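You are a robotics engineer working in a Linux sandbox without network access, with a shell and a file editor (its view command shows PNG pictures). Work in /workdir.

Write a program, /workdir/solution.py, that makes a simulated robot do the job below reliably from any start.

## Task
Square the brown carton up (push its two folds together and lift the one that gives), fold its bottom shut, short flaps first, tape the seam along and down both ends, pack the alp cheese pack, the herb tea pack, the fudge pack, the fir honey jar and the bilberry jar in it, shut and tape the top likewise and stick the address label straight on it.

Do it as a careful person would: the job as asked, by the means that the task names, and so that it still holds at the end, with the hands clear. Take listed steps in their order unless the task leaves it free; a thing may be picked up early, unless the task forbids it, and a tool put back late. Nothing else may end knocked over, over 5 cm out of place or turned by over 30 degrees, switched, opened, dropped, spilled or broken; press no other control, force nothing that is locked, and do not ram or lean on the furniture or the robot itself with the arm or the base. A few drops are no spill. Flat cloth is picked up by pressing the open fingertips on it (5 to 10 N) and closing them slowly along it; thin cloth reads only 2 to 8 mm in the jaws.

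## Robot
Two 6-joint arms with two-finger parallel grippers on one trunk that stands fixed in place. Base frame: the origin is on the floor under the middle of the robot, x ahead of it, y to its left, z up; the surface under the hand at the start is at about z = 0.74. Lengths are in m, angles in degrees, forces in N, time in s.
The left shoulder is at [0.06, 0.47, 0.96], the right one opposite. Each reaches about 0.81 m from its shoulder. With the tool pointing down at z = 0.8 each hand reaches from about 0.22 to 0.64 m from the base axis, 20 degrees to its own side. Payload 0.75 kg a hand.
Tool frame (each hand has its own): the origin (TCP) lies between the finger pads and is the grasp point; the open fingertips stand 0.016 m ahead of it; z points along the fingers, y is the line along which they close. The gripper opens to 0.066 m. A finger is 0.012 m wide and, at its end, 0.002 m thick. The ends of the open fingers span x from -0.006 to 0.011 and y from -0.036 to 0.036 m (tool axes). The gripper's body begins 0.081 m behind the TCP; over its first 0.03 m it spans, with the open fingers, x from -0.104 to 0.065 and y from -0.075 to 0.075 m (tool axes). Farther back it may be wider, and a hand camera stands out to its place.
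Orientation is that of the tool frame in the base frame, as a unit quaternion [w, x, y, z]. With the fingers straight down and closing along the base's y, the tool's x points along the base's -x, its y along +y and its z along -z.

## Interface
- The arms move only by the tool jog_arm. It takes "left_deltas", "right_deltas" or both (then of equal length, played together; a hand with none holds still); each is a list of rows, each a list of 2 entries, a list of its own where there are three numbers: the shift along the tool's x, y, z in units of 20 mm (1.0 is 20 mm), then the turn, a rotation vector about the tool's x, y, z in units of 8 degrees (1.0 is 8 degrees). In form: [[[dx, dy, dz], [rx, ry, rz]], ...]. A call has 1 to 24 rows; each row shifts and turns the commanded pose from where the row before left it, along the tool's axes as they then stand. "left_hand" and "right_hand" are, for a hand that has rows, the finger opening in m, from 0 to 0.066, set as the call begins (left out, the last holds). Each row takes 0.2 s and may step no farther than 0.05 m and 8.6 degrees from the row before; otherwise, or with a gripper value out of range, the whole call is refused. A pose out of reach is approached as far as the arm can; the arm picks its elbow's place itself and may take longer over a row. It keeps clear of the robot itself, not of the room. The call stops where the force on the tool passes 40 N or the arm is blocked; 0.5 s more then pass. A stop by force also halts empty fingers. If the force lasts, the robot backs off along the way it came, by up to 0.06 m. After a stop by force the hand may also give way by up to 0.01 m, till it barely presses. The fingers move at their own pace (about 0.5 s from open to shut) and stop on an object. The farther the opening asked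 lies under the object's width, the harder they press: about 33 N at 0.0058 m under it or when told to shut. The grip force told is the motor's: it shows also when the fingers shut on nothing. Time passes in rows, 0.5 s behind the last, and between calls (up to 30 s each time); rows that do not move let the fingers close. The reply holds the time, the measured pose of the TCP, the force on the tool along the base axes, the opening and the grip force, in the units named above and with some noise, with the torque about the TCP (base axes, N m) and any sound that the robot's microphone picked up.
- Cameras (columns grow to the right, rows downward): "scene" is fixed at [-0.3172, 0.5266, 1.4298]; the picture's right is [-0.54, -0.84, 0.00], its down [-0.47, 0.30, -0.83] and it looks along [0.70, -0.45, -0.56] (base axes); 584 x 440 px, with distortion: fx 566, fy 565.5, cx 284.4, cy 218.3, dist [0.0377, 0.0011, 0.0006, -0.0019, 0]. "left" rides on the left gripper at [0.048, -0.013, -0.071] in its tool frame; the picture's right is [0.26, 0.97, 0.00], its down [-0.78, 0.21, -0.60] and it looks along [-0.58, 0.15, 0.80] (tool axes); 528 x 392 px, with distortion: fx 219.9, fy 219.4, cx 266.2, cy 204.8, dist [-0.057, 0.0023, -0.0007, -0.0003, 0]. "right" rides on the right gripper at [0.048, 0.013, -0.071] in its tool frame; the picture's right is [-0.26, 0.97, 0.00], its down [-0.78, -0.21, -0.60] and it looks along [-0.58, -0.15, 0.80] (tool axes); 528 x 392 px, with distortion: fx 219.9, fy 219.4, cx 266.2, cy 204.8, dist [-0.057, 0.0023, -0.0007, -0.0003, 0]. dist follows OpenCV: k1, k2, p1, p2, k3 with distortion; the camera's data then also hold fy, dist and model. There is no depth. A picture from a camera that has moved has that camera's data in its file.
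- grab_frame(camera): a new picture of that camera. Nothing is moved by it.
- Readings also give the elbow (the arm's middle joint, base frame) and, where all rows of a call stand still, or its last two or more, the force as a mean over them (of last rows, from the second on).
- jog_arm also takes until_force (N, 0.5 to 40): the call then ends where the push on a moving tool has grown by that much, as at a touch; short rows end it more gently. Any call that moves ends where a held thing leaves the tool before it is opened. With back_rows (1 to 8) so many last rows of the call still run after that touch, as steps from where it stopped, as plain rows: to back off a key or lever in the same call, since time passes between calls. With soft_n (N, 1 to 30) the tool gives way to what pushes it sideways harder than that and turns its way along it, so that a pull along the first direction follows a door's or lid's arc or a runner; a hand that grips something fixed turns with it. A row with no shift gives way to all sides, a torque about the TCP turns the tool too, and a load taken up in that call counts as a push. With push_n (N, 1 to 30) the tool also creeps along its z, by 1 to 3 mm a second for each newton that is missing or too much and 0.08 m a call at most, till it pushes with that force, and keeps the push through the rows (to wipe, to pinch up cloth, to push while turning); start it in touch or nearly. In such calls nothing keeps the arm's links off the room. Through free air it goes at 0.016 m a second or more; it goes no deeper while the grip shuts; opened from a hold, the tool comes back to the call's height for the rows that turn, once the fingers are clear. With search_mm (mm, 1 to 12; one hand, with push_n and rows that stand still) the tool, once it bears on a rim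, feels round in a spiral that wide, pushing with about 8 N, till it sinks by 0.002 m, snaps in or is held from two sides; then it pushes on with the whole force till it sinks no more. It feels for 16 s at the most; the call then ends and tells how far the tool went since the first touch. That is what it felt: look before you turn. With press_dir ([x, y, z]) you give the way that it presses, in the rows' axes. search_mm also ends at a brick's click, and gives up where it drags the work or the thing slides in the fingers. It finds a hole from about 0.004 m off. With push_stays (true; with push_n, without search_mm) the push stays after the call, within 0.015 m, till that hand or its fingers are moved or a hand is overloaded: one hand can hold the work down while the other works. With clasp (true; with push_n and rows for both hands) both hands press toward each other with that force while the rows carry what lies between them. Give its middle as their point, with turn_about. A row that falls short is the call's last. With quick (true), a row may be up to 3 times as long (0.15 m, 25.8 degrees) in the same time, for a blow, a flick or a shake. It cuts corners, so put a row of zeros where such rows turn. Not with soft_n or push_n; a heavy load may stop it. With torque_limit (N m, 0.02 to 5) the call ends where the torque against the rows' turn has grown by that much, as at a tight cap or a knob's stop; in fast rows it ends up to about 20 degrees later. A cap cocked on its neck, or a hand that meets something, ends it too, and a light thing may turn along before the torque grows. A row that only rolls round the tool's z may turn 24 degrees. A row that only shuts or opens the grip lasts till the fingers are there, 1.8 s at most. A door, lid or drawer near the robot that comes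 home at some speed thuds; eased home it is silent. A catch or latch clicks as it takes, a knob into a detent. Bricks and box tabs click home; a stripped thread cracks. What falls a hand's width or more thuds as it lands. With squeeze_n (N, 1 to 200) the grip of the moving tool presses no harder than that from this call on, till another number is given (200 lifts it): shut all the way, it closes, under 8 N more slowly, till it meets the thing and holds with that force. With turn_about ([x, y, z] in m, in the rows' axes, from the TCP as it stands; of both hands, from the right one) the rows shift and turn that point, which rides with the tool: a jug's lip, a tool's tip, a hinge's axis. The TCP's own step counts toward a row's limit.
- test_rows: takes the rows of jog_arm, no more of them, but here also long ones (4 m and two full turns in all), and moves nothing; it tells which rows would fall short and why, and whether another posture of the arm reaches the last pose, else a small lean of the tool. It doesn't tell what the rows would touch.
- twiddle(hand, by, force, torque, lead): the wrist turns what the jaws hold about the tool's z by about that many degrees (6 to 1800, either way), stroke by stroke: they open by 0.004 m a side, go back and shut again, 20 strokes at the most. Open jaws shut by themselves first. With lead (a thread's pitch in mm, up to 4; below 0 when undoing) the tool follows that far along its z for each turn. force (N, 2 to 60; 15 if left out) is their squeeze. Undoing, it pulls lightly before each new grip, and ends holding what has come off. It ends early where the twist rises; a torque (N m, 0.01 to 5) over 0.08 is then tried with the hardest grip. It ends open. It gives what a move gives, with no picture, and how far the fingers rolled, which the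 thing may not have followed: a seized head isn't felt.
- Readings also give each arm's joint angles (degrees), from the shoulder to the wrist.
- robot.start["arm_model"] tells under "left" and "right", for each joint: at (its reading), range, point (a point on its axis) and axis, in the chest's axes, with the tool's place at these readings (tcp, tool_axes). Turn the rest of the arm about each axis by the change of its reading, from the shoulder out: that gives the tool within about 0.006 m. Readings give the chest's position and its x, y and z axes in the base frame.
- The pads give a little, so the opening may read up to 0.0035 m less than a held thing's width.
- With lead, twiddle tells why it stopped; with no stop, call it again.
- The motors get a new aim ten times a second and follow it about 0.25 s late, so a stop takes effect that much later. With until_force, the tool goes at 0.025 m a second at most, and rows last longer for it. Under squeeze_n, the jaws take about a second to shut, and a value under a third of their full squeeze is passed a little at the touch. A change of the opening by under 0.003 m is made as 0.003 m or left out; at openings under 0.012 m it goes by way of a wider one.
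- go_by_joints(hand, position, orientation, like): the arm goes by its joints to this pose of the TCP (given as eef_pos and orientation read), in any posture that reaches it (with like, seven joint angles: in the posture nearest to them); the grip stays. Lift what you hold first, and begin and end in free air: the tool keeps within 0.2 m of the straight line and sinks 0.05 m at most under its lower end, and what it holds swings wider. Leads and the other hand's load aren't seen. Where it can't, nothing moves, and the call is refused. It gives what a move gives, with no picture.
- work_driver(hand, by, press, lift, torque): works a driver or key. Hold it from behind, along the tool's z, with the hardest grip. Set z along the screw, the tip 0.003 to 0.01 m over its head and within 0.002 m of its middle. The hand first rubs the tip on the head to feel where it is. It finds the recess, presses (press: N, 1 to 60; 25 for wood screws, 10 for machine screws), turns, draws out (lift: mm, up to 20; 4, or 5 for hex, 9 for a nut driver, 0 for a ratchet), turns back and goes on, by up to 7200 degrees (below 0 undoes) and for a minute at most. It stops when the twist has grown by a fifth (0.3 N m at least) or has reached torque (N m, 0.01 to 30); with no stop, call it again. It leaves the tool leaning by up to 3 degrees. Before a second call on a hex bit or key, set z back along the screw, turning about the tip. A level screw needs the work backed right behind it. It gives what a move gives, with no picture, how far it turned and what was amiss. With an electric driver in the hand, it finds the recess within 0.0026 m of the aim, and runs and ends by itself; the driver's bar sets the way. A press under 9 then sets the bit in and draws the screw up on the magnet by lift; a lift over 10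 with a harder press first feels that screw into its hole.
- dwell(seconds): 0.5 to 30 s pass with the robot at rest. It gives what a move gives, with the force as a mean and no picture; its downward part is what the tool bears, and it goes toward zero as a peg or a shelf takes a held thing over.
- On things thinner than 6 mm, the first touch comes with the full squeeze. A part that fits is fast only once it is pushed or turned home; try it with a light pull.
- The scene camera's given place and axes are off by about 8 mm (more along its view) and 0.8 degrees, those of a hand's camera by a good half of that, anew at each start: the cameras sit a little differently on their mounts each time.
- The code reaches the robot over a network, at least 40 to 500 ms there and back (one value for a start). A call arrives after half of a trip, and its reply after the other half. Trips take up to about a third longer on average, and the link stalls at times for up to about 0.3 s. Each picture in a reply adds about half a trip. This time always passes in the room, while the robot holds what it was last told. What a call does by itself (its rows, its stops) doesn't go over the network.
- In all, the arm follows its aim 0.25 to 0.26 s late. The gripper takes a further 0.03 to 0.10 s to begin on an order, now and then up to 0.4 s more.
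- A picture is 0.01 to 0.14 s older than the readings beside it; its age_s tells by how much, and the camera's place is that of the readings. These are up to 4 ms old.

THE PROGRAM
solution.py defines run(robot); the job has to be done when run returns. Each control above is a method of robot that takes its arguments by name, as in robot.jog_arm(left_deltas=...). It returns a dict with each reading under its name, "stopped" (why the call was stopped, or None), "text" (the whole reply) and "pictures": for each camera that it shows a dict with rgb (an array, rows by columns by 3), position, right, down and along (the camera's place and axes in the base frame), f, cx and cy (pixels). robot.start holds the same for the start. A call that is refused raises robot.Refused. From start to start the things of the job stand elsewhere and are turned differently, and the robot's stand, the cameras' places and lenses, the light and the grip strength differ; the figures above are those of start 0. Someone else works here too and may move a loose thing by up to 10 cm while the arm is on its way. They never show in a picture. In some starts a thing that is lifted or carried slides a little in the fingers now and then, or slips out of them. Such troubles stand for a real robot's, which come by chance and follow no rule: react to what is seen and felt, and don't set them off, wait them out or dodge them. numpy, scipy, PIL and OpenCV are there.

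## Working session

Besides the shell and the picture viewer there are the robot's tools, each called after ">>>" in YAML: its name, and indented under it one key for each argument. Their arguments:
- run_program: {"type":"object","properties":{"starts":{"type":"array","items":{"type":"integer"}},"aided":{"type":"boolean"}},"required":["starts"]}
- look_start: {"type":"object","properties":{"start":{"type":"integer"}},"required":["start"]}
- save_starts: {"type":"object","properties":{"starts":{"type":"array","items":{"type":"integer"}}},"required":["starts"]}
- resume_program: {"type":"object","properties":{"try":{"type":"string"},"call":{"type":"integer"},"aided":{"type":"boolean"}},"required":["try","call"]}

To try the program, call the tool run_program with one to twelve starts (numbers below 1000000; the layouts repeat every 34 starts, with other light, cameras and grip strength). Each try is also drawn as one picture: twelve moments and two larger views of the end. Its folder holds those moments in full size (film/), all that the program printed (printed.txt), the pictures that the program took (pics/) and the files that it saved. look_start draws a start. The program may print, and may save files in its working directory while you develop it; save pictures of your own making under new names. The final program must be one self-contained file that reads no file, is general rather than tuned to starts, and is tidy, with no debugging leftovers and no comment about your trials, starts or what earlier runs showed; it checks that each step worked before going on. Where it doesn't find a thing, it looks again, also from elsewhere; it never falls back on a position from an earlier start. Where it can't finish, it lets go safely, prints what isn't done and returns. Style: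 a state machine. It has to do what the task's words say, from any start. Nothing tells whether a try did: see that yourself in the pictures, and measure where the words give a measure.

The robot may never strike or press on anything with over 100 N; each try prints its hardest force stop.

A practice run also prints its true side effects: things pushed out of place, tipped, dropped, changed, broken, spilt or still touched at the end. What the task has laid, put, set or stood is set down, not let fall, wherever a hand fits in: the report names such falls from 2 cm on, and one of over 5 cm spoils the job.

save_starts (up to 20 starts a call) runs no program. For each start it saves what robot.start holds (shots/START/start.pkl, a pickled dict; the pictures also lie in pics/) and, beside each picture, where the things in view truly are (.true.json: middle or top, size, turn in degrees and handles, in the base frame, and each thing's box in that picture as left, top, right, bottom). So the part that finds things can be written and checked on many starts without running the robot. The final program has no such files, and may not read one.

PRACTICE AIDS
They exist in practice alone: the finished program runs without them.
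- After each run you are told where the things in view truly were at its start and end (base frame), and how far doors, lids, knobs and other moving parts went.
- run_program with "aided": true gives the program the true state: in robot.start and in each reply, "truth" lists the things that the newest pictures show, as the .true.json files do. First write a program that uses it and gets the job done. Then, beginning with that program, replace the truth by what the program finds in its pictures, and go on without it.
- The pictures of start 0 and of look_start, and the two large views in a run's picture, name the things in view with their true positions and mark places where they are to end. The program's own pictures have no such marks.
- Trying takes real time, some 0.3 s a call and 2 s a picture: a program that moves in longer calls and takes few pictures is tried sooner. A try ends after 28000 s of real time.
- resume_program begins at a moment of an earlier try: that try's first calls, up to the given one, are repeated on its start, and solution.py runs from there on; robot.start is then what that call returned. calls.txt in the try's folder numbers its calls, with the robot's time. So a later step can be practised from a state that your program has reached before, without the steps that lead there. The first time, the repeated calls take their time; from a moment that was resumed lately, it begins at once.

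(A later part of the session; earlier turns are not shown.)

```bash
cd /workdir && cat src/p0_base.py src/p1_arm.py
```

```text
"""Sets up a carton, packs it, tapes it shut and labels it, with two arms and their cameras.

Lengths are in m, angles in degrees, forces in N. Poses are 4 x 4 matrices in the base frame.
"""
import itertools
from collections import Counter
from contextlib import suppress
from dataclasses import dataclass, field, replace

import cv2
import numpy as np
from scipy.ndimage import map_coordinates
from scipy.spatial.transform import Rotation

X, Y, Z = np.eye(3)
TABLE = 0.74


class Trouble(Exception):
    """A step did not go as it should. then names the state to go back to, unless that is the same one."""

    def __init__(self, message, then=None):
        super().__init__(message)
        self.then = then


class NoWay(Trouble):
    """None of the ways that were thought of is within reach and clear."""


# ---------------------------------------------------------------- geometry

def vec(*values):
    return np.array(values, float)


def unit(v):
    return v / np.linalg.norm(v, axis=-1, keepdims=True)


def sin(degrees):
    return np.sin(np.radians(degrees))


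def cos(degrees):
    return np.cos(np.radians(degrees))


def wrap(degrees, period=360):
    return (degrees + period / 2) % period - period / 2


def azimuth(v):
    return np.degrees(np.arctan2(v[..., 1], v[..., 0]))


def heading(degrees):
    return vec(cos(degrees), sin(degrees), 0)


def spin(axis, degrees):
    """The rotation about an axis, or one for each of several angles."""
    return Rotation.from_rotvec(np.multiply.outer(np.radians(degrees), unit(axis))).as_matrix()


def rotation(rotation_vector):
    return Rotation.from_rotvec(rotation_vector, degrees=True).as_matrix()


def turn_between(a, b):
    """The rotation vector from pose a to pose b, in the axes of a."""
    relative = np.swapaxes(a[..., :3, :3], -1, -2) @ b[..., :3, :3]
    return Rotation.from_matrix(relative).as_rotvec(degrees=True)


def axes_from(z, y):
    """Axes with the given z, and y as near to the given one as it can be."""
    z = unit(z)
    y = unit(y - z * (y @ z))
    return np.column_stack([np.cross(y, z), y, z])


def pose(position=(0, 0, 0), axes=np.eye(3)):
    matrix = np.zeros(np.shape(axes)[:-2] + (4, 4))
    matrix[..., :3, :3], matrix[..., :3, 3], matrix[..., 3, 3] = axes, position, 1
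    return matrix


def shifted(frame, shift):
    return pose(shift) @ frame


def carry(frame, points):
    """Points given in a frame, in that frame's parent."""
    return np.asarray(points, float) @ frame[:3, :3].T + frame[:3, 3]


def within(frame, points):
    """Points given in a frame's parent, in that frame."""
    return (np.asarray(points, float) - frame[:3, 3]) @ frame[:3, :3]


def between(a, b, shares):
    """The poses at these shares of the straight way from a to b."""
    shares = np.asarray(shares, float)[:, None]
    return pose(a[:3, 3] + shares * (b[:3, 3] - a[:3, 3]), a[:3, :3] @ rotation(shares * turn_between(a, b)))


@dataclass
class Block:
    """A cuboid that the arms have to keep clear of."""
    frame: np.ndarray
    half: np.ndarray

    @classmethod
    def spanning(cls, low, high, frame=np.eye(4)):
        low, high = vec(*low), vec(*high)
        return cls(frame @ pose((low + high) / 2), (high - low) / 2)

    def distance(self, points):
        beyond = np.abs(within(self.frame, points)) - self.half
        return np.linalg.norm(np.maximum(beyond, 0), axis=-1) + np.minimum(beyond.max(-1), 0)


# ---------------------------------------------------------------- the arms

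UPPER_ARM, FOREARM, HAND, ELBOW_BEND = 0.30594, 0.3, 0.2, 11.31
WRIST_REACH = 0.601
# The wrist stays bent to one side, because rows can't pass through its straight position.
JOINT_LOW = vec(-168, -98, 8, -168, 10, -168)
JOINT_HIGH = vec(168, 66, 172, 168, 121, 168)
JOINT_LEVER = np.radians(vec(0.5, 0.5, 0.4, 0.2, 0.2, 0.12))
JOINT_FRICTION = vec(0.1, 0.95, 0.48, 0.15, 0.15, 0.1)
JOINT_STIFFNESS = vec(160, 170, 150, 70, 45, 6)
FINGERTIP = 0.016
OPEN = 0.066
DOWN = axes_from(-Z, Y)
FINGER_RINGS = vec(0.001, 0.011, 0.023, 0.038, 0.055, 0.075)
TIP_BALLS = 12
HAND_BALLS = np.array([(0, y, -0.092, 0.02) for y in (-0.058, -0.03, 0, 0.03, 0.058)]
                      + [(0.05, y, -0.086, 0.017) for y in (-0.012, 0.012)]
                      + [(-0.082, 0, -0.12, 0.03), (-0.04, 0, -0.125, 0.026)]
                      + [(0, 0, z, 0.036) for z in (-0.128, -0.165, -0.2)])
NO_LOAD = np.zeros((0, 4))
ROBOT_BLOCKS = [Block.spanning((-0.3, -0.64, 0.6), (0.18, 0.64, 0.83)),
                Block.spanning((-0.26, -0.06, 0.8), (-0.14, 0.06, 1.8))]


def at_tip(point, axes):
    """The tool pose with the fingertips at a point."""
    return pose(point - FINGERTIP * axes[:, 2], axes)


def leaning(degrees, toward):
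    """Tool axes, pointing down but for a lean toward an azimuth, the jaws closing in the plane of the lean."""
    return spin(Z, toward + 90) @ spin(X, degrees) @ DOWN


class Arm:
    """One arm: its kinematics, its shape and what it was last told."""

    def __init__(self, name):
        self.name = name
        self.mirror = -1 if name == "left" else 1
        self.shoulder = vec(0.06, -0.47 * self.mirror, 0.96)
        self.offsets = np.zeros(6)      # true joint angles less their readings
        self.read = np.zeros(6)         # the joint angles that the motors report
        self.aim = np.zeros(6)          # the true joint angles wanted
        self.sent = np.zeros(6)         # the command that is to bring them about
        self.drift = np.zeros(6)        # the way that each joint last moved
        self.push = np.zeros(3)         # the force that the hand is to exert
        self.push_point = FINGERTIP * Z
        self.gap = OPEN
        self.shunned = []               # joint angles at which the robot would not go on
        self.hold()

    def hold(self, frame=pose(axes=DOWN), balls=NO_LOAD, weight=0.0, max_tilt=120):
        """Notes what the hand holds: its frame in the tool's, balls round it, its weight and how far its z may tip."""
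        self.load = np.c_[carry(frame, balls[:, :3]), balls[:, 3]]
        self.weight, self.upward, self.max_tilt = weight, frame[:3, 2], max_tilt

    def chain(self, q):
        """The elbow, the wrist, and the axes of the base, the forearm and the tool."""
        base = spin(Z, self.mirror * q[..., 0])
        elbow = self.shoulder + UPPER_ARM * (base @ spin(Y, q[..., 1] + ELBOW_BEND))[..., 2]
        fore = base @ spin(Y, q[..., 1] + q[..., 2])
        tool = fore @ spin(Z, self.mirror * q[..., 3]) @ spin(Y, q[..., 4]) @ spin(Z, self.mirror * q[..., 5])
        return elbow, elbow + FOREARM * fore[..., 2], base, fore, tool

    def tool(self, q):
        _, wrist, _, _, axes = self.chain(q)
        return pose(wrist + HAND * axes[..., 2], axes)

    def joints(self, frames):
        """Joint angles for tool poses, and how far inside its range the arm stays (degrees or mm)."""
        frames = np.asarray(frames)
        span = frames[..., :3, 3] - HAND * frames[..., :3, 2] - self.shoulder
        reach = np.linalg.norm(span, axis=-1)
        fold = np.degrees(np.arccos(np.clip(
            (reach ** 2 - UPPER_ARM ** 2 - FOREARM ** 2) / (2 * UPPER_ARM * FOREARM), -1, 1)))
        upper = np.degrees(np.arccos(span[..., 2] / reach)
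                           - np.arctan2(FOREARM * sin(fold), UPPER_ARM + FOREARM * cos(fold)))
        m = np.swapaxes(spin(Z, azimuth(span)) @ spin(Y, upper + fold), -1, -2) @ frames[..., :3, :3]
        q = np.stack([self.mirror * azimuth(span), upper - ELBOW_BEND, fold + ELBOW_BEND,
                      self.mirror * azimuth(m[..., :, 2]), np.degrees(np.arccos(np.clip(m[..., 2, 2], -1, 1))),
                      self.mirror * np.degrees(np.arctan2(m[..., 2, 1], -m[..., 2, 0]))], -1)
        return q, np.minimum(np.minimum(q - JOINT_LOW, JOINT_HIGH - q).min(-1), 1000 * (WRIST_REACH - reach))

    def drawn_in(self, frame):
        """A tool pose, shifted toward the shoulder as far as is needed to bring it well within reach."""
        span = frame[:3, 3] - HAND * frame[:3, 2] - self.shoulder
        return shifted(frame, -unit(span) * max(np.linalg.norm(span) + 0.012 - WRIST_REACH, 0))

    def give(self, q, force):
        """How far the joints yield when the hand exerts a force."""
        elbow, wrist, base, fore, tool = self.chain(q)
        point = wrist + tool @ (HAND * Z + self.push_point)
        axes = [self.mirror * Z, base[:, 1], base[:, 1], self.mirror * fore[:, 2],
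                (fore @ spin(Z, self.mirror * q[3]))[:, 1], self.mirror * tool[:, 2]]
        pivots = np.array([self.shoulder, self.shoulder, elbow, wrist, wrist, wrist])
        return np.degrees(np.cross(axes, point - pivots) @ force / JOINT_STIFFNESS)

    def hand_balls(self, gap, load):
        """Balls (x, y, z, radius) that fill the hand and its load, in the tool frame, fingertips first."""
        radius = np.minimum(0.001 + 0.195 * FINGER_RINGS, 0.012)
        width = np.minimum(0.006 + 0.39 * FINGER_RINGS, 0.03) - radius
        fingers = [(a * w, b * (gap / 2 + r), FINGERTIP - d, r)
                   for d, r, w in zip(FINGER_RINGS, radius, width) for a in (-1, 1) for b in (-1, 1)]
        return np.vstack([fingers, HAND_BALLS, load])

    def balls(self, q, gap=None, load=None):
        """Centres and radii of balls that fill the arm, for each row of joint angles. The upper arm's come last."""
        hand = self.hand_balls(self.gap if gap is None else gap, self.load if load is None else load)
        elbow, wrist, _, _, tool = self.chain(np.atleast_2d(q))
        centres = [wrist[:, None] + (hand[:, :3] + HAND * Z) @ np.swapaxes(tool, 1, 2),
                   wrist[:, None] + vec(0.15, 0.3, 0.45, 0.6, 0.8)[:, None] * (elbow - wrist)[:, None],
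                   elbow[:, None] + vec(0, 0.25, 0.5, 0.75, 1)[:, None] * (self.shoulder - elbow)[:, None],
                   np.broadcast_to(self.shoulder - 0.08 * Z, (len(tool), 1, 3))]
        return np.concatenate(centres, 1), np.r_[hand[:, 3], [0.038] * 5, 0.055, 0.045, 0.045, 0.045, 0.08, 0.1]

    def apart(self, q, other, gap=None):
        """The room left to the balls of the other arm, for each row of joint angles."""
        centres, radii = self.balls(q, gap)
        distances = np.linalg.norm(centres[:, :, None] - other[0][:, None], axis=-1)
        return (distances - radii[:, None] - other[1]).min((1, 2)) - 0.008

    def rooms(self, q, blocks, other=None, gap=None, touching=False):
        """The room between the arm and each obstacle, for each row of joint angles.

        other holds the balls of the other arm. With touching, the fingertips and the load don't count.
        """
        centres, radii = self.balls(q, gap)
        moving = np.arange(len(radii) - 6)
        if touching:
            moving = np.r_[TIP_BALLS:len(moving) - 5 - len(self.load), moving[-5:]]
        points, sizes = centres[:, moving], radii[moving]
        room = [(block.distance(points) - sizes).min(1) for block in blocks + ROBOT_BLOCKS]
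        room.append((points[..., 2] - TABLE - sizes).min(1))
        own = np.linalg.norm(points[:, :-5, None] - centres[:, None, -5:], axis=-1)
        room.append((own - sizes[:-5, None] - radii[-5:]).min((1, 2)))
        if other is not None:
            room.append(self.apart(q, other, gap))
        return np.array(room)

    def clearance(self, *arguments):
        return self.rooms(*arguments).min(0)

    @property
    def where(self):
        """The tool's pose as measured."""
        return self.tool(self.read + self.offsets)

    @property
    def target(self):
        return self.tool(self.aim)

    @property
    def tip(self):
        return carry(self.where, FINGERTIP * Z)


def joint_line(points, spacing):
    """Evenly spaced joint angles along a chain of joint angles, both ends included."""
    points = np.array(points)
    along = np.r_[0, np.cumsum(np.linalg.norm(np.diff(points, axis=0) * JOINT_LEVER, axis=1) + 1e-9)]
    marks = np.linspace(0, along[-1], int(along[-1] / spacing) + 2)
    return np.column_stack([np.interp(marks, along, joint) for joint in points.T])


def find_route(arm, goal, blocks, other, gap):
    """A chain of joint angles from the arm's aim to a goal that keeps clear of everything, or None."""
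    ends = np.array([arm.aim, goal])
    end_rooms = arm.rooms(ends, blocks, other, gap)[:, None] - 0.003
    rng = np.random.default_rng(0)

    def clear(a, b):
        line = joint_line([a, b], 0.015)
        from_ends = np.linalg.norm((line[:, None] - ends) * JOINT_LEVER, axis=-1)
        wanted = np.minimum((end_rooms + 0.12 * from_ends).min(2), 0.022)
        return (np.all(arm.tool(line)[:, 2, :3] @ arm.upward > cos(arm.max_tilt))
                and np.all(arm.rooms(line, blocks, other, gap) > wanted))

    def length(chain):
        return np.linalg.norm(np.diff(chain, axis=0) * JOINT_LEVER, axis=1).sum()

    def shortened(chain):
        for _ in range(60):
            marks = joint_line(chain, 0.03)
            i, j = np.sort(rng.choice(len(marks), 2, replace=False))
            along = np.array([length(chain[:k + 1]) for k in range(len(chain))]) / length(chain) * (len(marks) - 1)
            shorter = np.vstack([chain[along < i], marks[[i, j]], chain[along > j + 1e-6]])
            if length(shorter) < length(chain) - 0.01 and clear(marks[i], marks[j]):
                chain = shorter
        return chain

    if clear(*ends):
        return ends
    trees = [[ends[:1]], [ends[1:]]]
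    for k in range(1200):
        grown, opposite = trees[k % 2], trees[1 - k % 2]
        if k < 12:
            sample = arm.joints(shifted(arm.tool(ends[k % 2]), 0.04 * (1 + k // 2) * Z))[0]
        else:
            sample = ends[0] + rng.uniform(-0.2, 1.2, 6) * (ends[1] - ends[0]) + rng.normal(0, 30, 6)
        sample = np.clip(sample, JOINT_LOW + (3, 3, 22, 3, 3, 3), JOINT_HIGH - 3)
        branch = min(grown, key=lambda chain: length([chain[-1], sample]))
        node = branch[-1] + (sample - branch[-1]) * min(1, rng.uniform(0.04, 0.3) / length([branch[-1], sample]))
        if not clear(branch[-1], node):
            continue
        grown.append(np.vstack([branch, node]))
        for meeting in sorted(opposite, key=lambda chain: length([chain[-1], node]))[:2]:
            if clear(node, meeting[-1]):
                chain = np.vstack([grown[-1], meeting[::-1]])
                return shortened(chain[::-1] if k % 2 else chain)
    return None


class Body:
    """Moves the two arms and keeps their readings."""

    def __init__(self, robot):
        self.robot = robot
        self.left, self.right = self.arms = Arm("left"), Arm("right")
        self.sounds = []
        self.note(robot.start)
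        for arm in self.arms:
            self.adopt(arm)

    def other(self, arm):
        return self.right if arm is self.left else self.left

    def note(self, reply):
        self.reply = reply
        if reply.get("heard"):
            self.sounds.append(str(reply["heard"]))
        for arm in self.arms:
            w, x, y, z = reply[arm.name + "_orientation"]
            frame = pose(reply[arm.name + "_eef_pos"], Rotation.from_quat([x, y, z, w]).as_matrix())
            arm.read = arm.joints(frame)[0]

    @staticmethod
    def adopt(arm):
        """Takes the measured pose as the commanded one, as the robot does after a stop."""
        arm.sent, arm.aim = arm.read.copy(), arm.read + arm.offsets
        arm.drift, arm.push = np.zeros(6), np.zeros(3)

    def opening(self, arm):
        return self.reply[arm.name + "_finger_gap"]

    def force(self, arm):
        return vec(*self.reply[arm.name + "_contact_force"])

    def play(self, tracks, rest=1, push=None, gaps=None, **options):
        """Follows rows of joint angles, leading the soft joints by their friction and by the push wanted."""
        count = len(next(iter(tracks.values())))
        states = {}
        for arm, track in tracks.items():
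            force = vec(*(push or {}).get(arm, arm.push))
            aim, drift, rows = arm.aim, arm.drift, [np.r_[arm.sent, arm.aim, arm.drift, arm.push]]
            for k, q in enumerate(track, 1):
                now = arm.push + (force - arm.push) * k / count
                drift, aim = np.clip(drift + (q - aim) / 0.15, -1, 1), q
                rows.append(np.r_[q - arm.offsets + JOINT_FRICTION * drift + arm.give(q, now + arm.weight * Z), q, drift, now])
            states[arm] = np.array(rows)
        parts = np.ones(count)
        for arm, rows in states.items():
            frames = arm.tool(rows[:, :6])
            parts = np.maximum.reduce([parts, np.linalg.norm(np.diff(frames[:, :3, 3], axis=0), axis=1) / 0.042,
                                       np.linalg.norm(turn_between(frames[:-1], frames[1:]), axis=1) / 7.8])
        marks = np.r_[0, np.concatenate([k + np.arange(1, n + 1) / n for k, n in enumerate(np.ceil(parts))]),
                      [count] * rest]
        for arm, rows in states.items():
            states[arm] = np.column_stack([np.interp(marks, np.arange(count + 1), column) for column in rows.T])
        for arm, gap in (gaps or {}).items():
            options[arm.name + "_hand"] = arm.gap = float(gap)
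        for first in range(0, len(marks) - 1, 24):
            self.send({arm: rows[first:first + 25] for arm, rows in states.items()}, options)

    def send(self, states, options):
        deltas = {}
        for arm, rows in states.items():
            frames = arm.tool(rows[:, :6])
            shifts = np.einsum("nij,ni->nj", frames[:-1, :3, :3], np.diff(frames[:, :3, 3], axis=0))
            turns = turn_between(frames[:-1], frames[1:])
            deltas[arm.name + "_deltas"] = np.stack([shifts / 0.02, turns / 8], 1).tolist()
            arm.sent, arm.aim, arm.drift, arm.push = np.split(rows[-1], [6, 12, 18])
        self.note(self.robot.jog_arm(**deltas, **options))
        short = any("out of reach" in key for key in self.reply)
        if short or self.reply["stopped"]:
            for arm in states:
                self.adopt(arm)
                arm.shunned += [arm.aim] if short else []
            raise Trouble("a pose was out of reach" if short else f"the arm stopped: {self.reply['stopped']}")

    def move(self, ways, step=0.025, turn=6.0, rows=1, **options):
        """Goes in straight lines through one or more tool poses for each arm, the arms in step."""
        ways = {arm: np.concatenate([[arm.target], np.reshape(way, (-1, 4, 4))]) for arm, way in ways.items()}
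        counts = rows
        for way in ways.values():
            counts = np.maximum(counts, np.maximum(np.linalg.norm(np.diff(way[:, :3, 3], axis=0), axis=1) / step,
                                                   np.linalg.norm(turn_between(way[:-1], way[1:]), axis=1) / turn))
        counts = np.ceil(counts - 1e-6)
        tracks = {}
        for arm, way in ways.items():
            frames = np.concatenate([between(a, b, np.arange(1, n + 1) / n) for a, b, n in zip(way, way[1:], counts)])
            tracks[arm], margins = arm.joints(frames)
            jumps = np.abs(np.diff(np.vstack([arm.aim, tracks[arm]]), axis=0))
            if margins.min() < min(-3, arm.joints(way[0])[1] - 1) or jumps.max() > 60:
                raise Trouble(f"the {arm.name} arm can't follow its way")
        self.play(tracks, **options)

    def stay(self, *arms, **options):
        self.move({arm: arm.target for arm in arms}, **options)

    def grip(self, arm, gap, **options):
        self.stay(arm, gaps={arm: gap}, rest=4, **options)

    def feel(self, directions, limit, stride=0.004):
        """Moves hands on till each meets something, and leaves them just touching. Tells how far each went."""
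        def resistance(arm):
            return (1500 * (arm.target - arm.where)[:3, 3] - self.force(arm)) @ directions[arm]

        starts = {arm: arm.target for arm in directions}
        idle = {arm: np.clip(resistance(arm), 0, 7) for arm in directions}
        for _ in range(int(limit / stride) + 3):
            free = [arm for arm in directions if resistance(arm) < idle[arm] + 12]
            if not free:
                break
            self.move({arm: shifted(arm.target, stride * directions[arm]) for arm in free})
        else:
            raise Trouble("a hand did not meet what it felt for")
        gone = {arm: ((arm.where - starts[arm])[:3, 3] @ way) * way for arm, way in directions.items()}
        self.move({arm: shifted(starts[arm], gone[arm]) for arm in directions}, rest=0)
        return gone

    def settle(self, *arms):
        """In free air, learns how far each arm sags under its command, to make up for it from now on."""
        for arm in arms:
            arm.sent = arm.sent + 0.7 * np.clip(arm.read + arm.offsets - arm.aim, -3, 3)

    def trim(self, *arms, tolerance=0.0015):
        """In free air, moves the hands on till they are measured where they were told to go."""
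        for _ in range(2):
            goals = {arm: arm.target for arm in arms if np.linalg.norm(
                carry(arm.where, arm.push_point) - carry(arm.target, arm.push_point)) > tolerance}
            for arm in goals:
                error = np.clip(arm.read + arm.offsets - arm.aim, -4, 4)
                arm.aim, arm.sent = arm.aim + error, arm.sent + error
            if goals:
                self.move(goals, rest=1)

    def travel(self, goals, blocks, gaps=None):
        """Takes the arms to tool poses (or joint angles) by routes that keep clear of the blocks and each other."""
        goals = {arm: goal if goal.ndim == 1 else arm.joints(goal)[0] for arm, goal in goals.items()}
        gaps = gaps or {}
        if any(arm.joints(arm.tool(q))[1] < -3 or q[2] < 16 for arm, q in goals.items()):
            raise Trouble("a goal is out of reach")
        for order in itertools.permutations(goals):
            routes, standing = {}, {arm: arm.aim for arm in self.arms}
            for arm in order:
                other = self.other(arm)
                route = find_route(arm, goals[arm], blocks, other.balls(standing[other]), gaps.get(arm))
                if route is None:
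                    break
                routes[arm], standing[arm] = route, goals[arm]
            else:
                break
        else:
            raise Trouble("no clear route")
        lines = {arm: joint_line(route, 0.035) for arm, route in routes.items()}
        count = max(map(len, lines.values()))
        even = {arm: line[np.minimum(np.arange(count), len(line) - 1)] for arm, line in lines.items()}
        together = len(even) == 1 or self.left.apart(even[self.left], self.right.balls(even[self.right])).min() > 0.025
        for batch in [even] if together else [{arm: line} for arm, line in lines.items()]:
            self.play({arm: line[1:] for arm, line in batch.items()}, rest=2,
                      push={arm: np.zeros(3) for arm in batch}, gaps={arm: gaps[arm] for arm in batch if arm in gaps})
            self.settle(*batch)
```

```bash
cd /workdir && cat src/p5_setup.py
```

```text
# ---------------------------------------------------------------- setting the carton up

PLATE = 0.18                # how far the robot's base plate reaches over the table
STANDING, SITTING = HINGES[1] + FLAP, 0.058     # the height of the carton's middle, on open flaps and on shut ones
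BOTTOM_PLACE, TOP_PLACE = vec(0.355, -0.05, 153), vec(0.365, 0.005, 155)
FOLD_TRIES = (-0.002, 14), (-0.004, 19), (0, 19), (-0.003, 24), (-0.001, 24)      # the right finger's height, and the squeeze
RAISED = 72                 # from this angle on the walls can be bent by pressing on their top corner
ROLLS = (0, 180)
FLAP_GRIPS = list(itertools.product(range(-60, 61, 12), ROLLS))
LEG = 0.054                 # how far the tape runs down either end
WALL = END + ROLLER_RADIUS  # where the roller runs along an end
GUN_WEIGHT = 5
GUN_GAP = 0.046             # the opening with which the hand goes round the gun's handle
GUN_DROOP = 51              # the gun turns in the jaws by its own weight, till its handle meets the palm
GUN_BALLS = vec((0, 0, 0.014, 0.016), (0, 0, 0.044, 0.016), (-0.03, 0.015, 0.029, 0.033), (-0.065, 0.03, 0.029, 0.033),
                *[(*(ROLL + 0.025 * heading(a))[:2], 0.029, 0.037) for a in (0, 90, 180, 270)],
                (-0.17, 0.035, 0.015, 0.02), (-0.17, 0.06, 0.015, 0.02))


def left_fold(flat, shear):
    """Where the left fold is pushed to as the walls rise, which keeps the right one within reach."""
    return FOLD - np.interp(shear, (54, 64, 84), (0, 0.25, 1)) * np.clip(flat[1, 3] + 0.095, 0, 0.095)


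def left_at_fold(flat, shear, fold, along, lean, swing, roll):
    """The shut hand's fingertips push the left fold, and the wall just above it once that is steep."""
    axes = leaning(np.interp(shear, (30, 70), (lean, 42)), 90 + swing) @ spin(Z, roll)
    up = np.interp(shear, (42, 54, 74), (0, 0.007, 0.012))
    return flat @ at_tip(vec(along, fold + 0.002 + 0.4 * up - up * cos(shear), up), axes)


def right_at_fold(flat, shear, fold, along, swing, late_swing, roll, lean):
    """The open hand's outer finger bears on the right fold, in the notch that opens between its two walls."""
    axes = leaning(np.interp(shear, (5, 15, 20, 75), (lean, 15, 15, 38)), np.interp(shear, (30, 90), (swing, late_swing)) - 90)
    edge = vec(along, fold - 0.24 - 0.17 * cos(shear), 0.004 + 0.17 * sin(shear))
    return flat @ at_tip(edge + OPEN / 2 * axes[:, 1] * np.sign(axes[2, 1]), axes @ spin(Z, roll))


def fold_ways(flat, lean=15):
    """For either hand: its way while the carton is squared as a function of its options, those, and its opening."""
    def way(hand, stages):
        return lambda *option: [hand(flat, *stages[0], *option) @ pose(-0.05 * Z)] + [hand(flat, *stage, *option) for stage in stages]

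    stages = [(shear, left_fold(flat, shear)) for shear in (2, 30, 54, 64, 84, 110, 137)]
    return [(way(left_at_fold, [(2, FOLD + 0.008)] + stages[:-2]),
             list(itertools.product((0, -0.025, 0.025), (35, 26, 18), (0, -20, 20), ROLLS)), 0),
            (way(right_at_fold, [(0, FOLD - 0.008)] + stages),
             list(itertools.product((0, -0.018, 0.018), (0, -15, 15, -28), (0, -20), ROLLS, [lean])), OPEN)]


def carrying(frames, slant, roll):
    """The left hand before the carton's flap at +y, then on it as the carton goes through some frames."""
    grip = pose((0, HALF_WIDTH, HINGES[1] + 0.072), spin(Y, slant) @ axes_from(-Z, Y) @ spin(Z, roll))
    return [frames[0] @ grip @ pose(-0.05 * Z)] + [frame @ grip for frame in frames]


def grip_dislike(slant, _):
    """Slanted far, the gripper's body nudges the flap next to the one it takes."""
    return abs(slant) / 100 + 1.2 * (abs(slant) > 50)


def standing_up(start, goal):
    """The frames through which the lying carton is turned onto its end."""
    yaw, turn = azimuth(-start[:3, 2]), azimuth(-goal[:3, 1]) - azimuth(-start[:3, 2])
    stages = [(0, 0, 0, 0), (15, 0.1, 0, 0.01), (28, 0.2, 0.07, 0.02), (40, 0.3, 0.15, 0.03), (53, 0.42, 0.3, 0.04),
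              (65, 0.55, 0.45, 0.05), (85, 0.8, 0.8, 0.045), (90, 1, 1, 0.035), (90, 1, 1, 0)]
    return [pose((*(start[:2, 3] + moved * (goal - start)[:2, 3]), TABLE + lift + STANDING * sin(pitch) + SIDE * cos(pitch)),
                 spin(Z, yaw + turned * turn) @ spin(Y, pitch) @ LYING) for pitch, moved, turned, lift in stages]


def squared(flat):
    """The frame in which the carton comes to lie as it is squared."""
    centre = carry(flat, (left_fold(flat, 90) - 0.12) * Y)
    return lying((*centre[:2], azimuth(flat[:3, 0])), 90)


def outline(low, high, frame):
    """Points round the foot of a cuboid."""
    sides = np.linspace(vec(*low[:2]), vec(*high[:2]), 15)
    points = [(x, y) for x in sides[:, 0] for y in sides[[0, -1], 1]] + [(x, y) for x in sides[[0, -1], 0] for y in sides[:, 1]]
    return carry(frame, np.c_[points, np.full(len(points), 0.005)])


def flat_outline(place):
    return outline((-STANDING, -FOLD), (STANDING, FOLD), on_table(*place))


def room(points, blocks):
    return min(block.distance(points).min() for block in blocks)


def effort(move):
    """The trouble of moving a thing over the table."""
    return 0.5 * move.any() + 8 * np.linalg.norm(move * (1, 1, 0.003))


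def crowding(outlines, blocks):
    """For each of some outlines, a cost that grows as it comes close to any of some blocks."""
    return 3 * np.maximum(1 - np.min([block.distance(outlines).min(-1) for block in blocks], 0) / 0.03, 0) ** 2


def gun_room(gun):
    """The room that the lying tape gun takes up, with that of the hand that takes it."""
    return gun.blocks + [Block.spanning((-0.225, -0.044, 0), (-0.125, 0.113, 0.2), gun.frame)]


def gun_grip(place, roll=180):
    """The hand round the lying tape gun's handle. In a deeper grip the gun would swing aside when it is pressed on."""
    return on_table(*place) @ pose((-0.196, 0.0345, 0.03), spin(Z, roll) @ DOWN)


def gun_in_hand(droop=GUN_DROOP, shift=(0, 0, 0)):
    grip = np.linalg.inv(on_table(0, 0, 0)) @ gun_grip((0, 0, 0))
    return pose(vec(0.002, 0, 0.006) + shift, spin(Y, -droop)) @ np.linalg.inv(grip)


def roller_at(along, up, tilt):
    """The gun's frame in the carton's, with its roller over the seam, up above the top, and its handle tilted ahead."""
    return pose((along, 0, TOP + up), spin(Y, tilt) @ np.column_stack([-Z, -X, Y])) @ pose(-ROLLER)


def wrist_flex(tilt):
    """How far the roller runs beside where the motors tell, as the loaded wrist gives."""
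    return np.interp(tilt, (0, 50, 58, 63), (0.001, 0.004, 0.008, 0.016))


def footprints(frames):
    """Points round the foot of the standing carton, for each of some frames."""
    frames = np.array(frames)
    points = outline((-END, -SIDE), (END, SIDE), np.eye(4)) @ np.swapaxes(frames[:, :3, :3], 1, 2) + frames[:, None, :3, 3]
    return points * (1, 1, 0) + (TABLE + 0.005) * Z


class SetUp(Cell):
    """The steps that turn the flat carton into a box that stands with its bottom up."""

    gun_home = None         # the tape gun where it belongs
    upright = False         # whether the carton has been turned over onto its taped bottom

    def squaring_cost(self, arm, place, blocks):
        way, options, gap = fold_ways(on_table(*place))[self.arms.index(arm)]
        return self.rate(arm, [way(*option) for option in options], blocks, gap=gap)[0].min()

    def squaring_place(self):
        """The nearest place for the flat carton at which it can be squared, once the tape gun is out of the way."""
        raised = vec(*itertools.product((-STANDING, STANDING), (-0.19, 0.23), (0.09,)))
        blocks, but_gun = self.blocks(carton=False), self.blocks(self.gun, carton=False)
        moves = vec(*itertools.product(np.arange(-6, 15, 2) / 100, np.arange(-4, 5) / 100, range(-32, 33, 8)))
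        best, least, wanted = self.flat, np.inf, min(room(flat_outline(self.flat), blocks) - 0.002, 0.004)
        goal = self.work_place()

        def standing_cost(place):
            frames = standing_up(squared(on_table(*place)), goal)
            costs = self.rate(self.left, [carrying(frames, *grip) for grip in FLAP_GRIPS], [], gap=0.04)[0]
            return np.min(3 * costs + [grip_dislike(*grip) for grip in FLAP_GRIPS])

        for move in sorted(moves, key=effort):
            place = self.flat + move
            corners = carry(on_table(*place), raised)
            if effort(move) > least:
                break
            if (corners[:, 0].min() > PLATE + 0.012 and place[0] > self.edge + 0.06 and abs(place[2]) < 32
                    and room(corners, self.fixed) > 0.005
                    and all(room(flat_outline(self.flat + share * move), but_gun) > wanted for share in (1, 0.5))):
                cost = (effort(move) + 30 * max(wanted - room(flat_outline(place), blocks), 0)
                        + sum(self.squaring_cost(arm, place, but_gun) for arm in self.arms) + standing_cost(place))
                if cost < least:
                    best, least = place, cost
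        return best

    def gun_place(self, hindrance=lambda gun: 0):
        """The nearest place for the tape gun at which it can be taken for taping and is not much in the way."""
        others, (frames, costs) = self.blocks(self.gun), self.work_places()
        outlines, turning = footprints(frames), vec((max(0.37, self.edge + 0.08), -0.01, TABLE + 0.005))
        moves = vec(*itertools.product(np.arange(-8, 9, 2) / 100, np.arange(-8, 9) / 100, range(-40, 41, 8)))
        best, least = self.gun.place, np.inf
        for move in sorted(moves, key=effort):
            if effort(move) > least:
                break
            gun = self.gun.moved(move)
            foot = placed(gun.frame, GUN)[:, 0] * (1, 1, 0) + (TABLE + 0.005) * Z
            if not self.in_reach(gun) or move.any() and (
                    room(np.vstack([foot, carry(gun.frame, [0.015 * X])]), others) < 0.012
                    or foot[:, 0].min() < max(PLATE + 0.01, self.edge - 0.03)):
                continue
            cost = effort(move) + 25 * max(0.16 - room(turning, gun.blocks), 0) + self.cramped(gun)
            if cost < least:
                cost += hindrance(gun) + 2 * np.min(costs + crowding(outlines, gun_room(gun)))
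            if cost < least:
                best, least = gun.place, cost
        return best

    def in_reach(self, gun):
        """Whether the wrist turns far enough to take the tape gun as it is held for taping."""
        q, margin = self.right.joints(gun_grip(gun.place))
        return margin > 3 and q[5] < 0

    def cramped(self, gun):
        """A cost that grows as the hand that takes the tape gun comes close to the label feeder."""
        balls = self.right.hand_balls(GUN_GAP, NO_LOAD)
        clear = self.label.block.distance(carry(gun_grip(gun.place), balls[:, :3])) - balls[:, 3]
        return 2 * max(1 - clear.min() / 0.012, 0) ** 2

    def homes(self):
        """The tape gun at places close enough to where it belongs, each with a cost."""
        others = self.blocks(self.gun, carton=False)
        for move in vec(*itertools.product((0, 0.014), (0, -0.012, -0.024, 0.012), range(-24, 25, 4))):
            gun = self.gun_home.moved(move)
            if room(carry(gun.frame, [0.015 * X, ROLL + 0.055 * Y]) * (1, 1, 0) + TABLE * Z, others) > 0.01 or not move.any():
                yield gun, 0.4 * np.sum((move / (0.024, 0.024, 24)) ** 2) + self.cramped(gun)

    def find_gun(self):
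        """Looks at the tape gun. Where somebody else has moved it, its home moves along."""
        last = self.gun.block.frame[:2, 3]
        self.find_thing(self.gun, self.right, 0.26)
        moved = self.gun.block.frame[:2, 3] - last
        if np.linalg.norm(moved) > 0.035 and not self.gun.slipped:
            self.gun_home = self.gun_home.moved(vec(*moved, 0))
        self.gun.slipped = False

    def shift_gun(self, place):
        if (place != self.gun.place).any():
            self.take_gun(0)
            self.body.move({self.right: gun_grip(place, 0)}, step=0.008, turn=2.5)
            self.gun.place = place
            self.leave_gun()

    def take_gun(self, roll):
        gun = self.gun
        self.approach({self.right: gun_grip(gun.place, roll)}, {self.right: GUN_GAP}, {self.right: 0.09 * Z},
                      lambda: self.confirm_thing(gun))
        self.body.grip(self.right, 0, squeeze_n=200)
        if not self.holds_gun():
            raise Trouble("the tape gun's handle is not in the hand")

    def holds_gun(self):
        return 0.013 < self.body.opening(self.right) < 0.027

    def leave_gun(self):
        self.body.grip(self.right, GUN_GAP)
        self.body.move({self.right: shifted(self.right.target, 0.09 * Z)})
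        self.find_thing(self.gun, self.right, 0.26)

    def drag_flat(self, place):
        """Presses the open fingertips on the flat carton and draws it to a place."""
        starts, ends = {}, {}
        for arm in self.arms:
            def way(along, across, roll):
                hand = at_tip(vec(along, -across * arm.mirror, 0.017), spin(Z, roll) @ DOWN)
                return [on_table(*at) @ hand for at in (self.flat, place + 0.12 * (place - self.flat))]

            options = itertools.product((0.02, -0.03, -0.09), (0.11, 0.15), (0, -60 * arm.mirror))
            starts[arm], ends[arm] = way(*self.choose(arm, way, options, self.blocks(carton=False),
                                                      lambda along, *_: 3 * abs(along), gap=0.04))
        self.approach(starts, {arm: 0.04 for arm in self.arms}, {arm: 0.05 * Z for arm in self.arms}, self.confirm_carton)
        gone = self.body.feel({arm: -Z for arm in self.arms}, 0.02)
        self.body.stay(*self.arms, push={arm: -10 * Z for arm in self.arms})
        self.body.move({arm: shifted(ends[arm], gone[arm]) for arm in self.arms}, step=0.006, turn=1.5)
        self.body.move({arm: shifted(arm.where, 0.05 * Z) for arm in self.arms}, push={arm: 0 * Z for arm in self.arms})
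        self.flat = place

    def make_room(self):
        """Shifts the tape gun and the flat carton where they would be in the way of squaring."""
        self.gun_home = self.gun_home or self.gun.moved(np.zeros(3))
        self.find_gun()
        self.find_lying()
        if self.carton and self.carton.shear > RAISED:
            return "true_up"
        place, others = self.flat if self.carton else self.squaring_place(), self.blocks(self.gun, carton=False)

        def hindrance(gun):
            if room(flat_outline(place), gun.blocks) < 0.01 and (self.carton or (gun.place != self.gun.place).any()):
                return np.inf
            return self.squaring_cost(self.right, place, gun.blocks + others) - free

        free = self.squaring_cost(self.right, place, others)
        self.shift_gun(self.gun_place(hindrance))
        for _ in range(2):
            if not self.carton and np.any(np.abs(place - self.flat) > (0.009, 0.009, 4)):
                self.drag_flat(place)
                self.find_lying()

    def square(self):
        """Pushes the folds together and lifts the right one till the walls stand, then sets their creases.

        A carton that has sprung half open is first pressed down with the right hand's inner finger,
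        which brings its fold level with the outer one.
        """
        body, left, right = self.body, self.left, self.right
        sprung = self.carton.shear if self.carton else 0
        flat, blocks, options, opened = on_table(*self.flat), self.blocks(carton=False), {}, 5 if sprung else 2
        for arm, (way, choices, gap) in zip(self.arms, fold_ways(flat, 4 if sprung else 15)):
            liked = vec(options.get(left, choices[0])[0], choices[0][1] - 9 * (self.attempt % 2), choices[0][2])
            options[arm] = self.choose(arm, way, choices, blocks,
                                       lambda *option: np.abs(option[:3] - liked) @ (12, 0.01, 0.005), gap=gap)
        inward = {arm: arm.mirror * flat[:3, 1] for arm in self.arms}
        errors = {arm: 0 * Z for arm in self.arms}
        say(options.values())

        def hands(shear, out=0.0, up=(0, 0)):
            return {arm: shifted(way(flat, shear, left_fold(flat, shear), *options[arm]), errors[arm] - out * inward[arm] + lift * Z)
                    for arm, way, lift in zip(self.arms, (left_at_fold, right_at_fold), up)}

        def squeeze(force, shear=0):
            return {left: (force + 2 * (shear > 54)) * inward[left] - 2 * Z,
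                    right: force * (cos(0.41 * shear) * inward[right] - sin(0.41 * shear) * Z)}

        def edge_in(out, up, force):
            """The left fingertips slide over the table, and are raised a little where they stick on it."""
            for _ in range(3):
                body.move(hands(opened, out, (0, up)), step=0.003, rest=2, push=squeeze(force, opened))
                if body.force(left)[2] < 13:
                    break
                say('stuck', body.force(left))
                errors[left] += 0.0012 * Z
                body.move(hands(opened, out + 0.005, (0, up)), step=0.004, rest=0)

        def touch(higher):
            for out, up in (0.014, 0.005), (0.01, 0.003), (0.006, 0.001):
                edge_in(out, higher + up, 0)
                body.settle(right)
            say('right high', (right.where - right.target)[2, 3])
            if (right.where - right.target)[2, 3] > 0.003:
                body.trim(right)
            edge_in(0, higher, 1)
            body.stay(left, right, rows=3, rest=2, push=squeeze(7, opened))
            ahead = {arm: (arm.where - arm.target)[:3, 3] @ inward[arm] for arm in self.arms}
            say('ahead', *ahead.values(), right.tip)
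            if sum(ahead.values()) > 0.01:
                raise Trouble("a finger missed its fold")
            for arm in self.arms:
                errors[arm] += np.clip(ahead[arm], -0.008, 0.008) * inward[arm]

        def gives(higher, hardest):
            touch(higher)
            body.move(hands(opened, 0, (0, higher + 0.01)), step=0.004, push=squeeze(9))
            body.stay(left, right, rows=2, rest=2, push=squeeze(hardest))
            for shear, force in (15, hardest - 2), (30, 8):
                body.move(hands(shear), step=0.012, rest=2, push=squeeze(force, shear))
            lag = sum((arm.target - arm.where)[:3, 3] @ inward[arm] for arm in self.arms)
            say('lag', round(lag, 4), wall())
            if lag < -0.014:
                raise Trouble("a finger slipped off its fold")
            if lag > 0.007:
                body.move(hands(opened), step=0.012, push=squeeze(5))
                body.move(hands(opened, 0.008), rows=3, push=squeeze(0))
            return lag <= 0.007

        def stands_alone(press):
            """Whether the right finger, pressing the carton on the table, keeps it open as the left hand gives way."""
            for out, down, more in (0, 0, 0), (0.018, 0.008, 3):
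                body.move({left: shifted(hands(84)[left], -out * inward[left] - down * Z), right: right.target}, step=0.006,
                          rows=3, rest=2, push={left: 0 * Z, right: inward[right] - (press + more) * Z})
                say('press', press + more, body.force(right))
                if body.force(right)[2] < 8.5:
                    return False
            return True

        starts = hands(opened, 0.008, (0.003, -0.007))
        if sprung:
            flattening = [right_at_fold(flat, shear, FOLD - 0.016, *options[right]) for shear in np.linspace(sprung, opened, 6)]
            starts[right] = flattening[0]
        self.approach(starts, {left: 0, right: OPEN}, {arm: -0.07 * starts[arm][:3, 2] for arm in self.arms},
                      self.confirm_carton, 0.012)
        if sprung:
            body.move({right: flattening}, step=0.012)
        for arm, gone in body.feel({left: -Z} if sprung else {left: -Z, right: -Z}, 0.016).items():
            errors[arm] += gone + 0.003 * Z
        say('table', *errors.values())
        if max(errors[left][2], errors[right][2]) > 0.0055:
            raise Trouble("a finger came down on the carton")
        if not any(gives(*way) for way in FOLD_TRIES[self.attempt:self.attempt + 2]):
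            raise Trouble("the folds do not give")
        for shear, force in (42, 6), (54, 4), (64, 4), (74, 3), (84, 3):
            body.move(hands(shear), step=0.012, rest=0, push=squeeze(force, shear))
        if not any(stands_alone(press) for press in (6, 9, 12, 15, 18)):
            body.move({arm: [hands(shear)[arm] for shear in (74, 64, 54, 42, 30)] for arm in self.arms}, step=0.012, push=squeeze(2))
            raise Trouble("the carton does not stay under the finger")
        body.move({left: [shifted(left.target, up * Z - out * inward[left]) for out, up in ((0.004, 0.004), (0.012, 0.058))]}, step=0.01)
        self.carton = Carton(squared(flat))
        self.travel({left: RESTING})
        if body.force(right)[2] < 5:
            raise Trouble("the carton has slipped from under the finger")
        self.bend_walls(lambda shear: hands(shear)[right], 84, 137, 24)

    def bend_walls(self, hand, start, extreme, hold):
        """Leads the top corner on past square and keeps it there for some rows, while the creases take a set."""
        self.body.move({self.right: [hand(shear) for shear in np.linspace(start, extreme, 5)[1:]]}, step=0.012,
                       rest=hold, push={self.right: max(self.right.push[2], -8) * Z})
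        back = [shifted(hand(90 + share * (extreme - 90)), up * Z)
                for share, up in ((0.68, 0.001), (0.35, 0.003), (0.05, 0.012), (-0.15, 0.04))]
        self.body.move({self.right: back}, step=0.015, push={self.right: 0 * Z})

    def true_up(self):
        """Bends the walls again, one way or the other, till they stand square by themselves."""
        right = self.right
        for hold in 40, 80, 0:
            self.find_lying()
            opened, flat = self.carton.shear if self.carton else 0, on_table(*self.flat)
            if opened <= RAISED:
                raise Trouble("the walls have sunk back", then="make_room")
            if abs(opened - 92) < (3.5 if hold and not self.attempt else 6 + self.attempt):
                return
            if not hold:
                raise Trouble("the walls do not stay square")
            extreme = 137 if opened < 90 else 50

            def hand(shear, *option):
                return right_at_fold(flat, shear, FOLD + 0.008, *option) @ pose(-0.003 * Z)

            option = self.choose(right, lambda *option: [hand(shear, *option) for shear in np.linspace(opened, extreme, 4)],
                                 fold_ways(flat)[1][1], self.blocks(carton=False), lambda along, *_: 20 * abs(along), gap=OPEN)
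            self.travel({self.left: RESTING})
            self.approach({right: shifted(hand(opened, *option), 0.005 * Z)}, {right: OPEN}, {right: 0.04 * Z}, self.confirm_carton)
            self.body.move({right: hand(opened, *option)}, rows=4, push={right: -6 * Z})
            self.bend_walls(lambda shear: hand(shear, *option), opened, extreme, hold)
            self.carton.shear = 90

    def taping_costs(self, frames):
        """How hard it is for the right arm to tape a carton in each of some frames."""
        stages = [(-WALL - 0.04, -0.02, 0), (-WALL, -LEG, -3), (0, 0.012, 15), (0.152, 0.012, 58), (WALL, -0.012, 63),
                  (WALL, -LEG, 63), (WALL + 0.04, -0.01, 40), (WALL + 0.02, 0.05, 25)]
        guns = np.array(frames)[:, None] @ np.array([shifted(roller_at(*stage), -1.45 * wrist_flex(stage[2]) * Y) for stage in stages])
        grips = [gun_in_hand(GUN_DROOP + more) for more in (-4, 4)] if self.held is None else [self.held]
        hands = guns[:, :, None] @ np.linalg.inv(grips)
        margins = self.right.joints(hands.reshape(-1, 4, 4))[1].reshape(len(guns), -1).min(1)
        balls = GUN_BALLS[:, :3] @ np.swapaxes(guns[..., :3, :3], -1, -2) + guns[..., None, :3, 3]
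        clear = np.min([(block.distance(balls) - GUN_BALLS[:, 3]).min((1, 2))
                        for block in self.blocks(self.gun, carton=False) + ROBOT_BLOCKS], 0)
        return np.maximum(1 - margins / 10, 0) ** 2 + np.maximum(1 - clear / 0.015, 0) ** 2

    def standing_costs(self, frames):
        """How bad some frames are for the carton to stand in, the tape gun's place apart."""
        return (crowding(footprints(frames), self.blocks(self.gun, carton=False))
                + np.maximum((self.edge + 0.09 - np.array(frames)[:, 0, 3]) / 0.025, 0) ** 2)

    def work_places(self):
        """Frames in which the carton stands near the middle and is easy to tape, and how much worse each is than the best."""
        wanted, height = (TOP_PLACE, SITTING) if self.upright else (BOTTOM_PLACE, STANDING)
        places = vec(*itertools.product(np.arange(33, 44) / 100, np.arange(-10, 9) / 100, range(140, 165, 5)))
        frames = pose(np.c_[places[:, :2], np.full(len(places), TABLE + height)], spin(Z, places[:, 2]))
        costs = self.taping_costs(frames) + self.standing_costs(frames) + np.linalg.norm((places - wanted) * (6, 4, 0.015), axis=1)
        costs -= costs.min()
        return frames[costs < 3], costs[costs < 3]

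    def work_place(self):
        """The frame in which the carton is to be worked on. It leaves room to take the tape gun and to put it back."""
        frames, costs = self.work_places()
        outlines = footprints(frames)
        if self.upright:
            costs += np.min([cost + crowding(outlines, gun_room(gun)) for gun, cost in self.homes()], 0).clip(0, 1.5)
        return frames[np.argmin(costs + crowding(outlines, gun_room(self.gun)))]

    def carry_carton(self, frames):
        """Takes the carton by its flap at +y, leads it through some frames and sets it down in the last of them."""
        body, left = self.body, self.left
        self.travel({self.right: RESTING})
        poses = carrying(frames, *self.choose(left, lambda *grip: carrying(frames, *grip), FLAP_GRIPS, self.blocks(carton=False),
                                              grip_dislike, gap=0.04, other=self.right.balls(RESTING)))
        self.approach({left: poses[1]}, {left: 0.04}, {left: (poses[0] - poses[1])[:3, 3]}, self.confirm_carton)
        body.grip(left, 0, squeeze_n=200)
        if not 0.0005 < body.opening(left) < 0.006:
            raise Trouble("the flap is not in the hand")
        try:
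            body.move({left: poses[2:4]}, step=0.015, turn=4, rest=0, push={left: 1.5 * Z})
            body.move({left: poses[4:-1]}, step=0.015, turn=4, rest=3)
        finally:
            self.carton.frame = frames[np.argmin(np.linalg.norm(np.array(poses[1:])[:, :3, 3] - left.where[:3, 3], axis=1))]
        body.move({left: shifted(poses[-1], 0.003 * Z)}, step=0.006, rest=2, push={left: 0 * Z})
        body.grip(left, 0.03)
        body.move({left: shifted(left.target @ pose(-0.06 * Z), 0.02 * Z)}, step=0.015)

    def stand_up(self):
        """Takes the lying carton by its uppermost bottom flap and stands it on its other end."""
        goal = self.work_place()
        self.carry_carton(standing_up(self.carton.frame, goal))
        self.carton = Carton(goal, self.carton.shear)
        self.inspect(0.025)

    def find_fallen(self):
        """After a mishap, finds out how the carton has come to rest, and names the state to go on with."""
        centre, seam = self.carton.frame[:2, 3], 130 + wrap(azimuth(self.carton.frame[:3, 0]) - 130, 180)
        guesses = [("true_up", Carton(lying((*centre, self.flat[2] + turn), 90))) for turn in (0, 60)]
        guesses += [("fold_short_flaps", Carton(on_table(*centre, yaw) @ pose(STANDING * Z))) for yaw in (seam, 140)]
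        state, self.carton = self.likeliest(guesses)
        if state == "true_up":
            self.flat = flat_of(self.carton)
        return state
```

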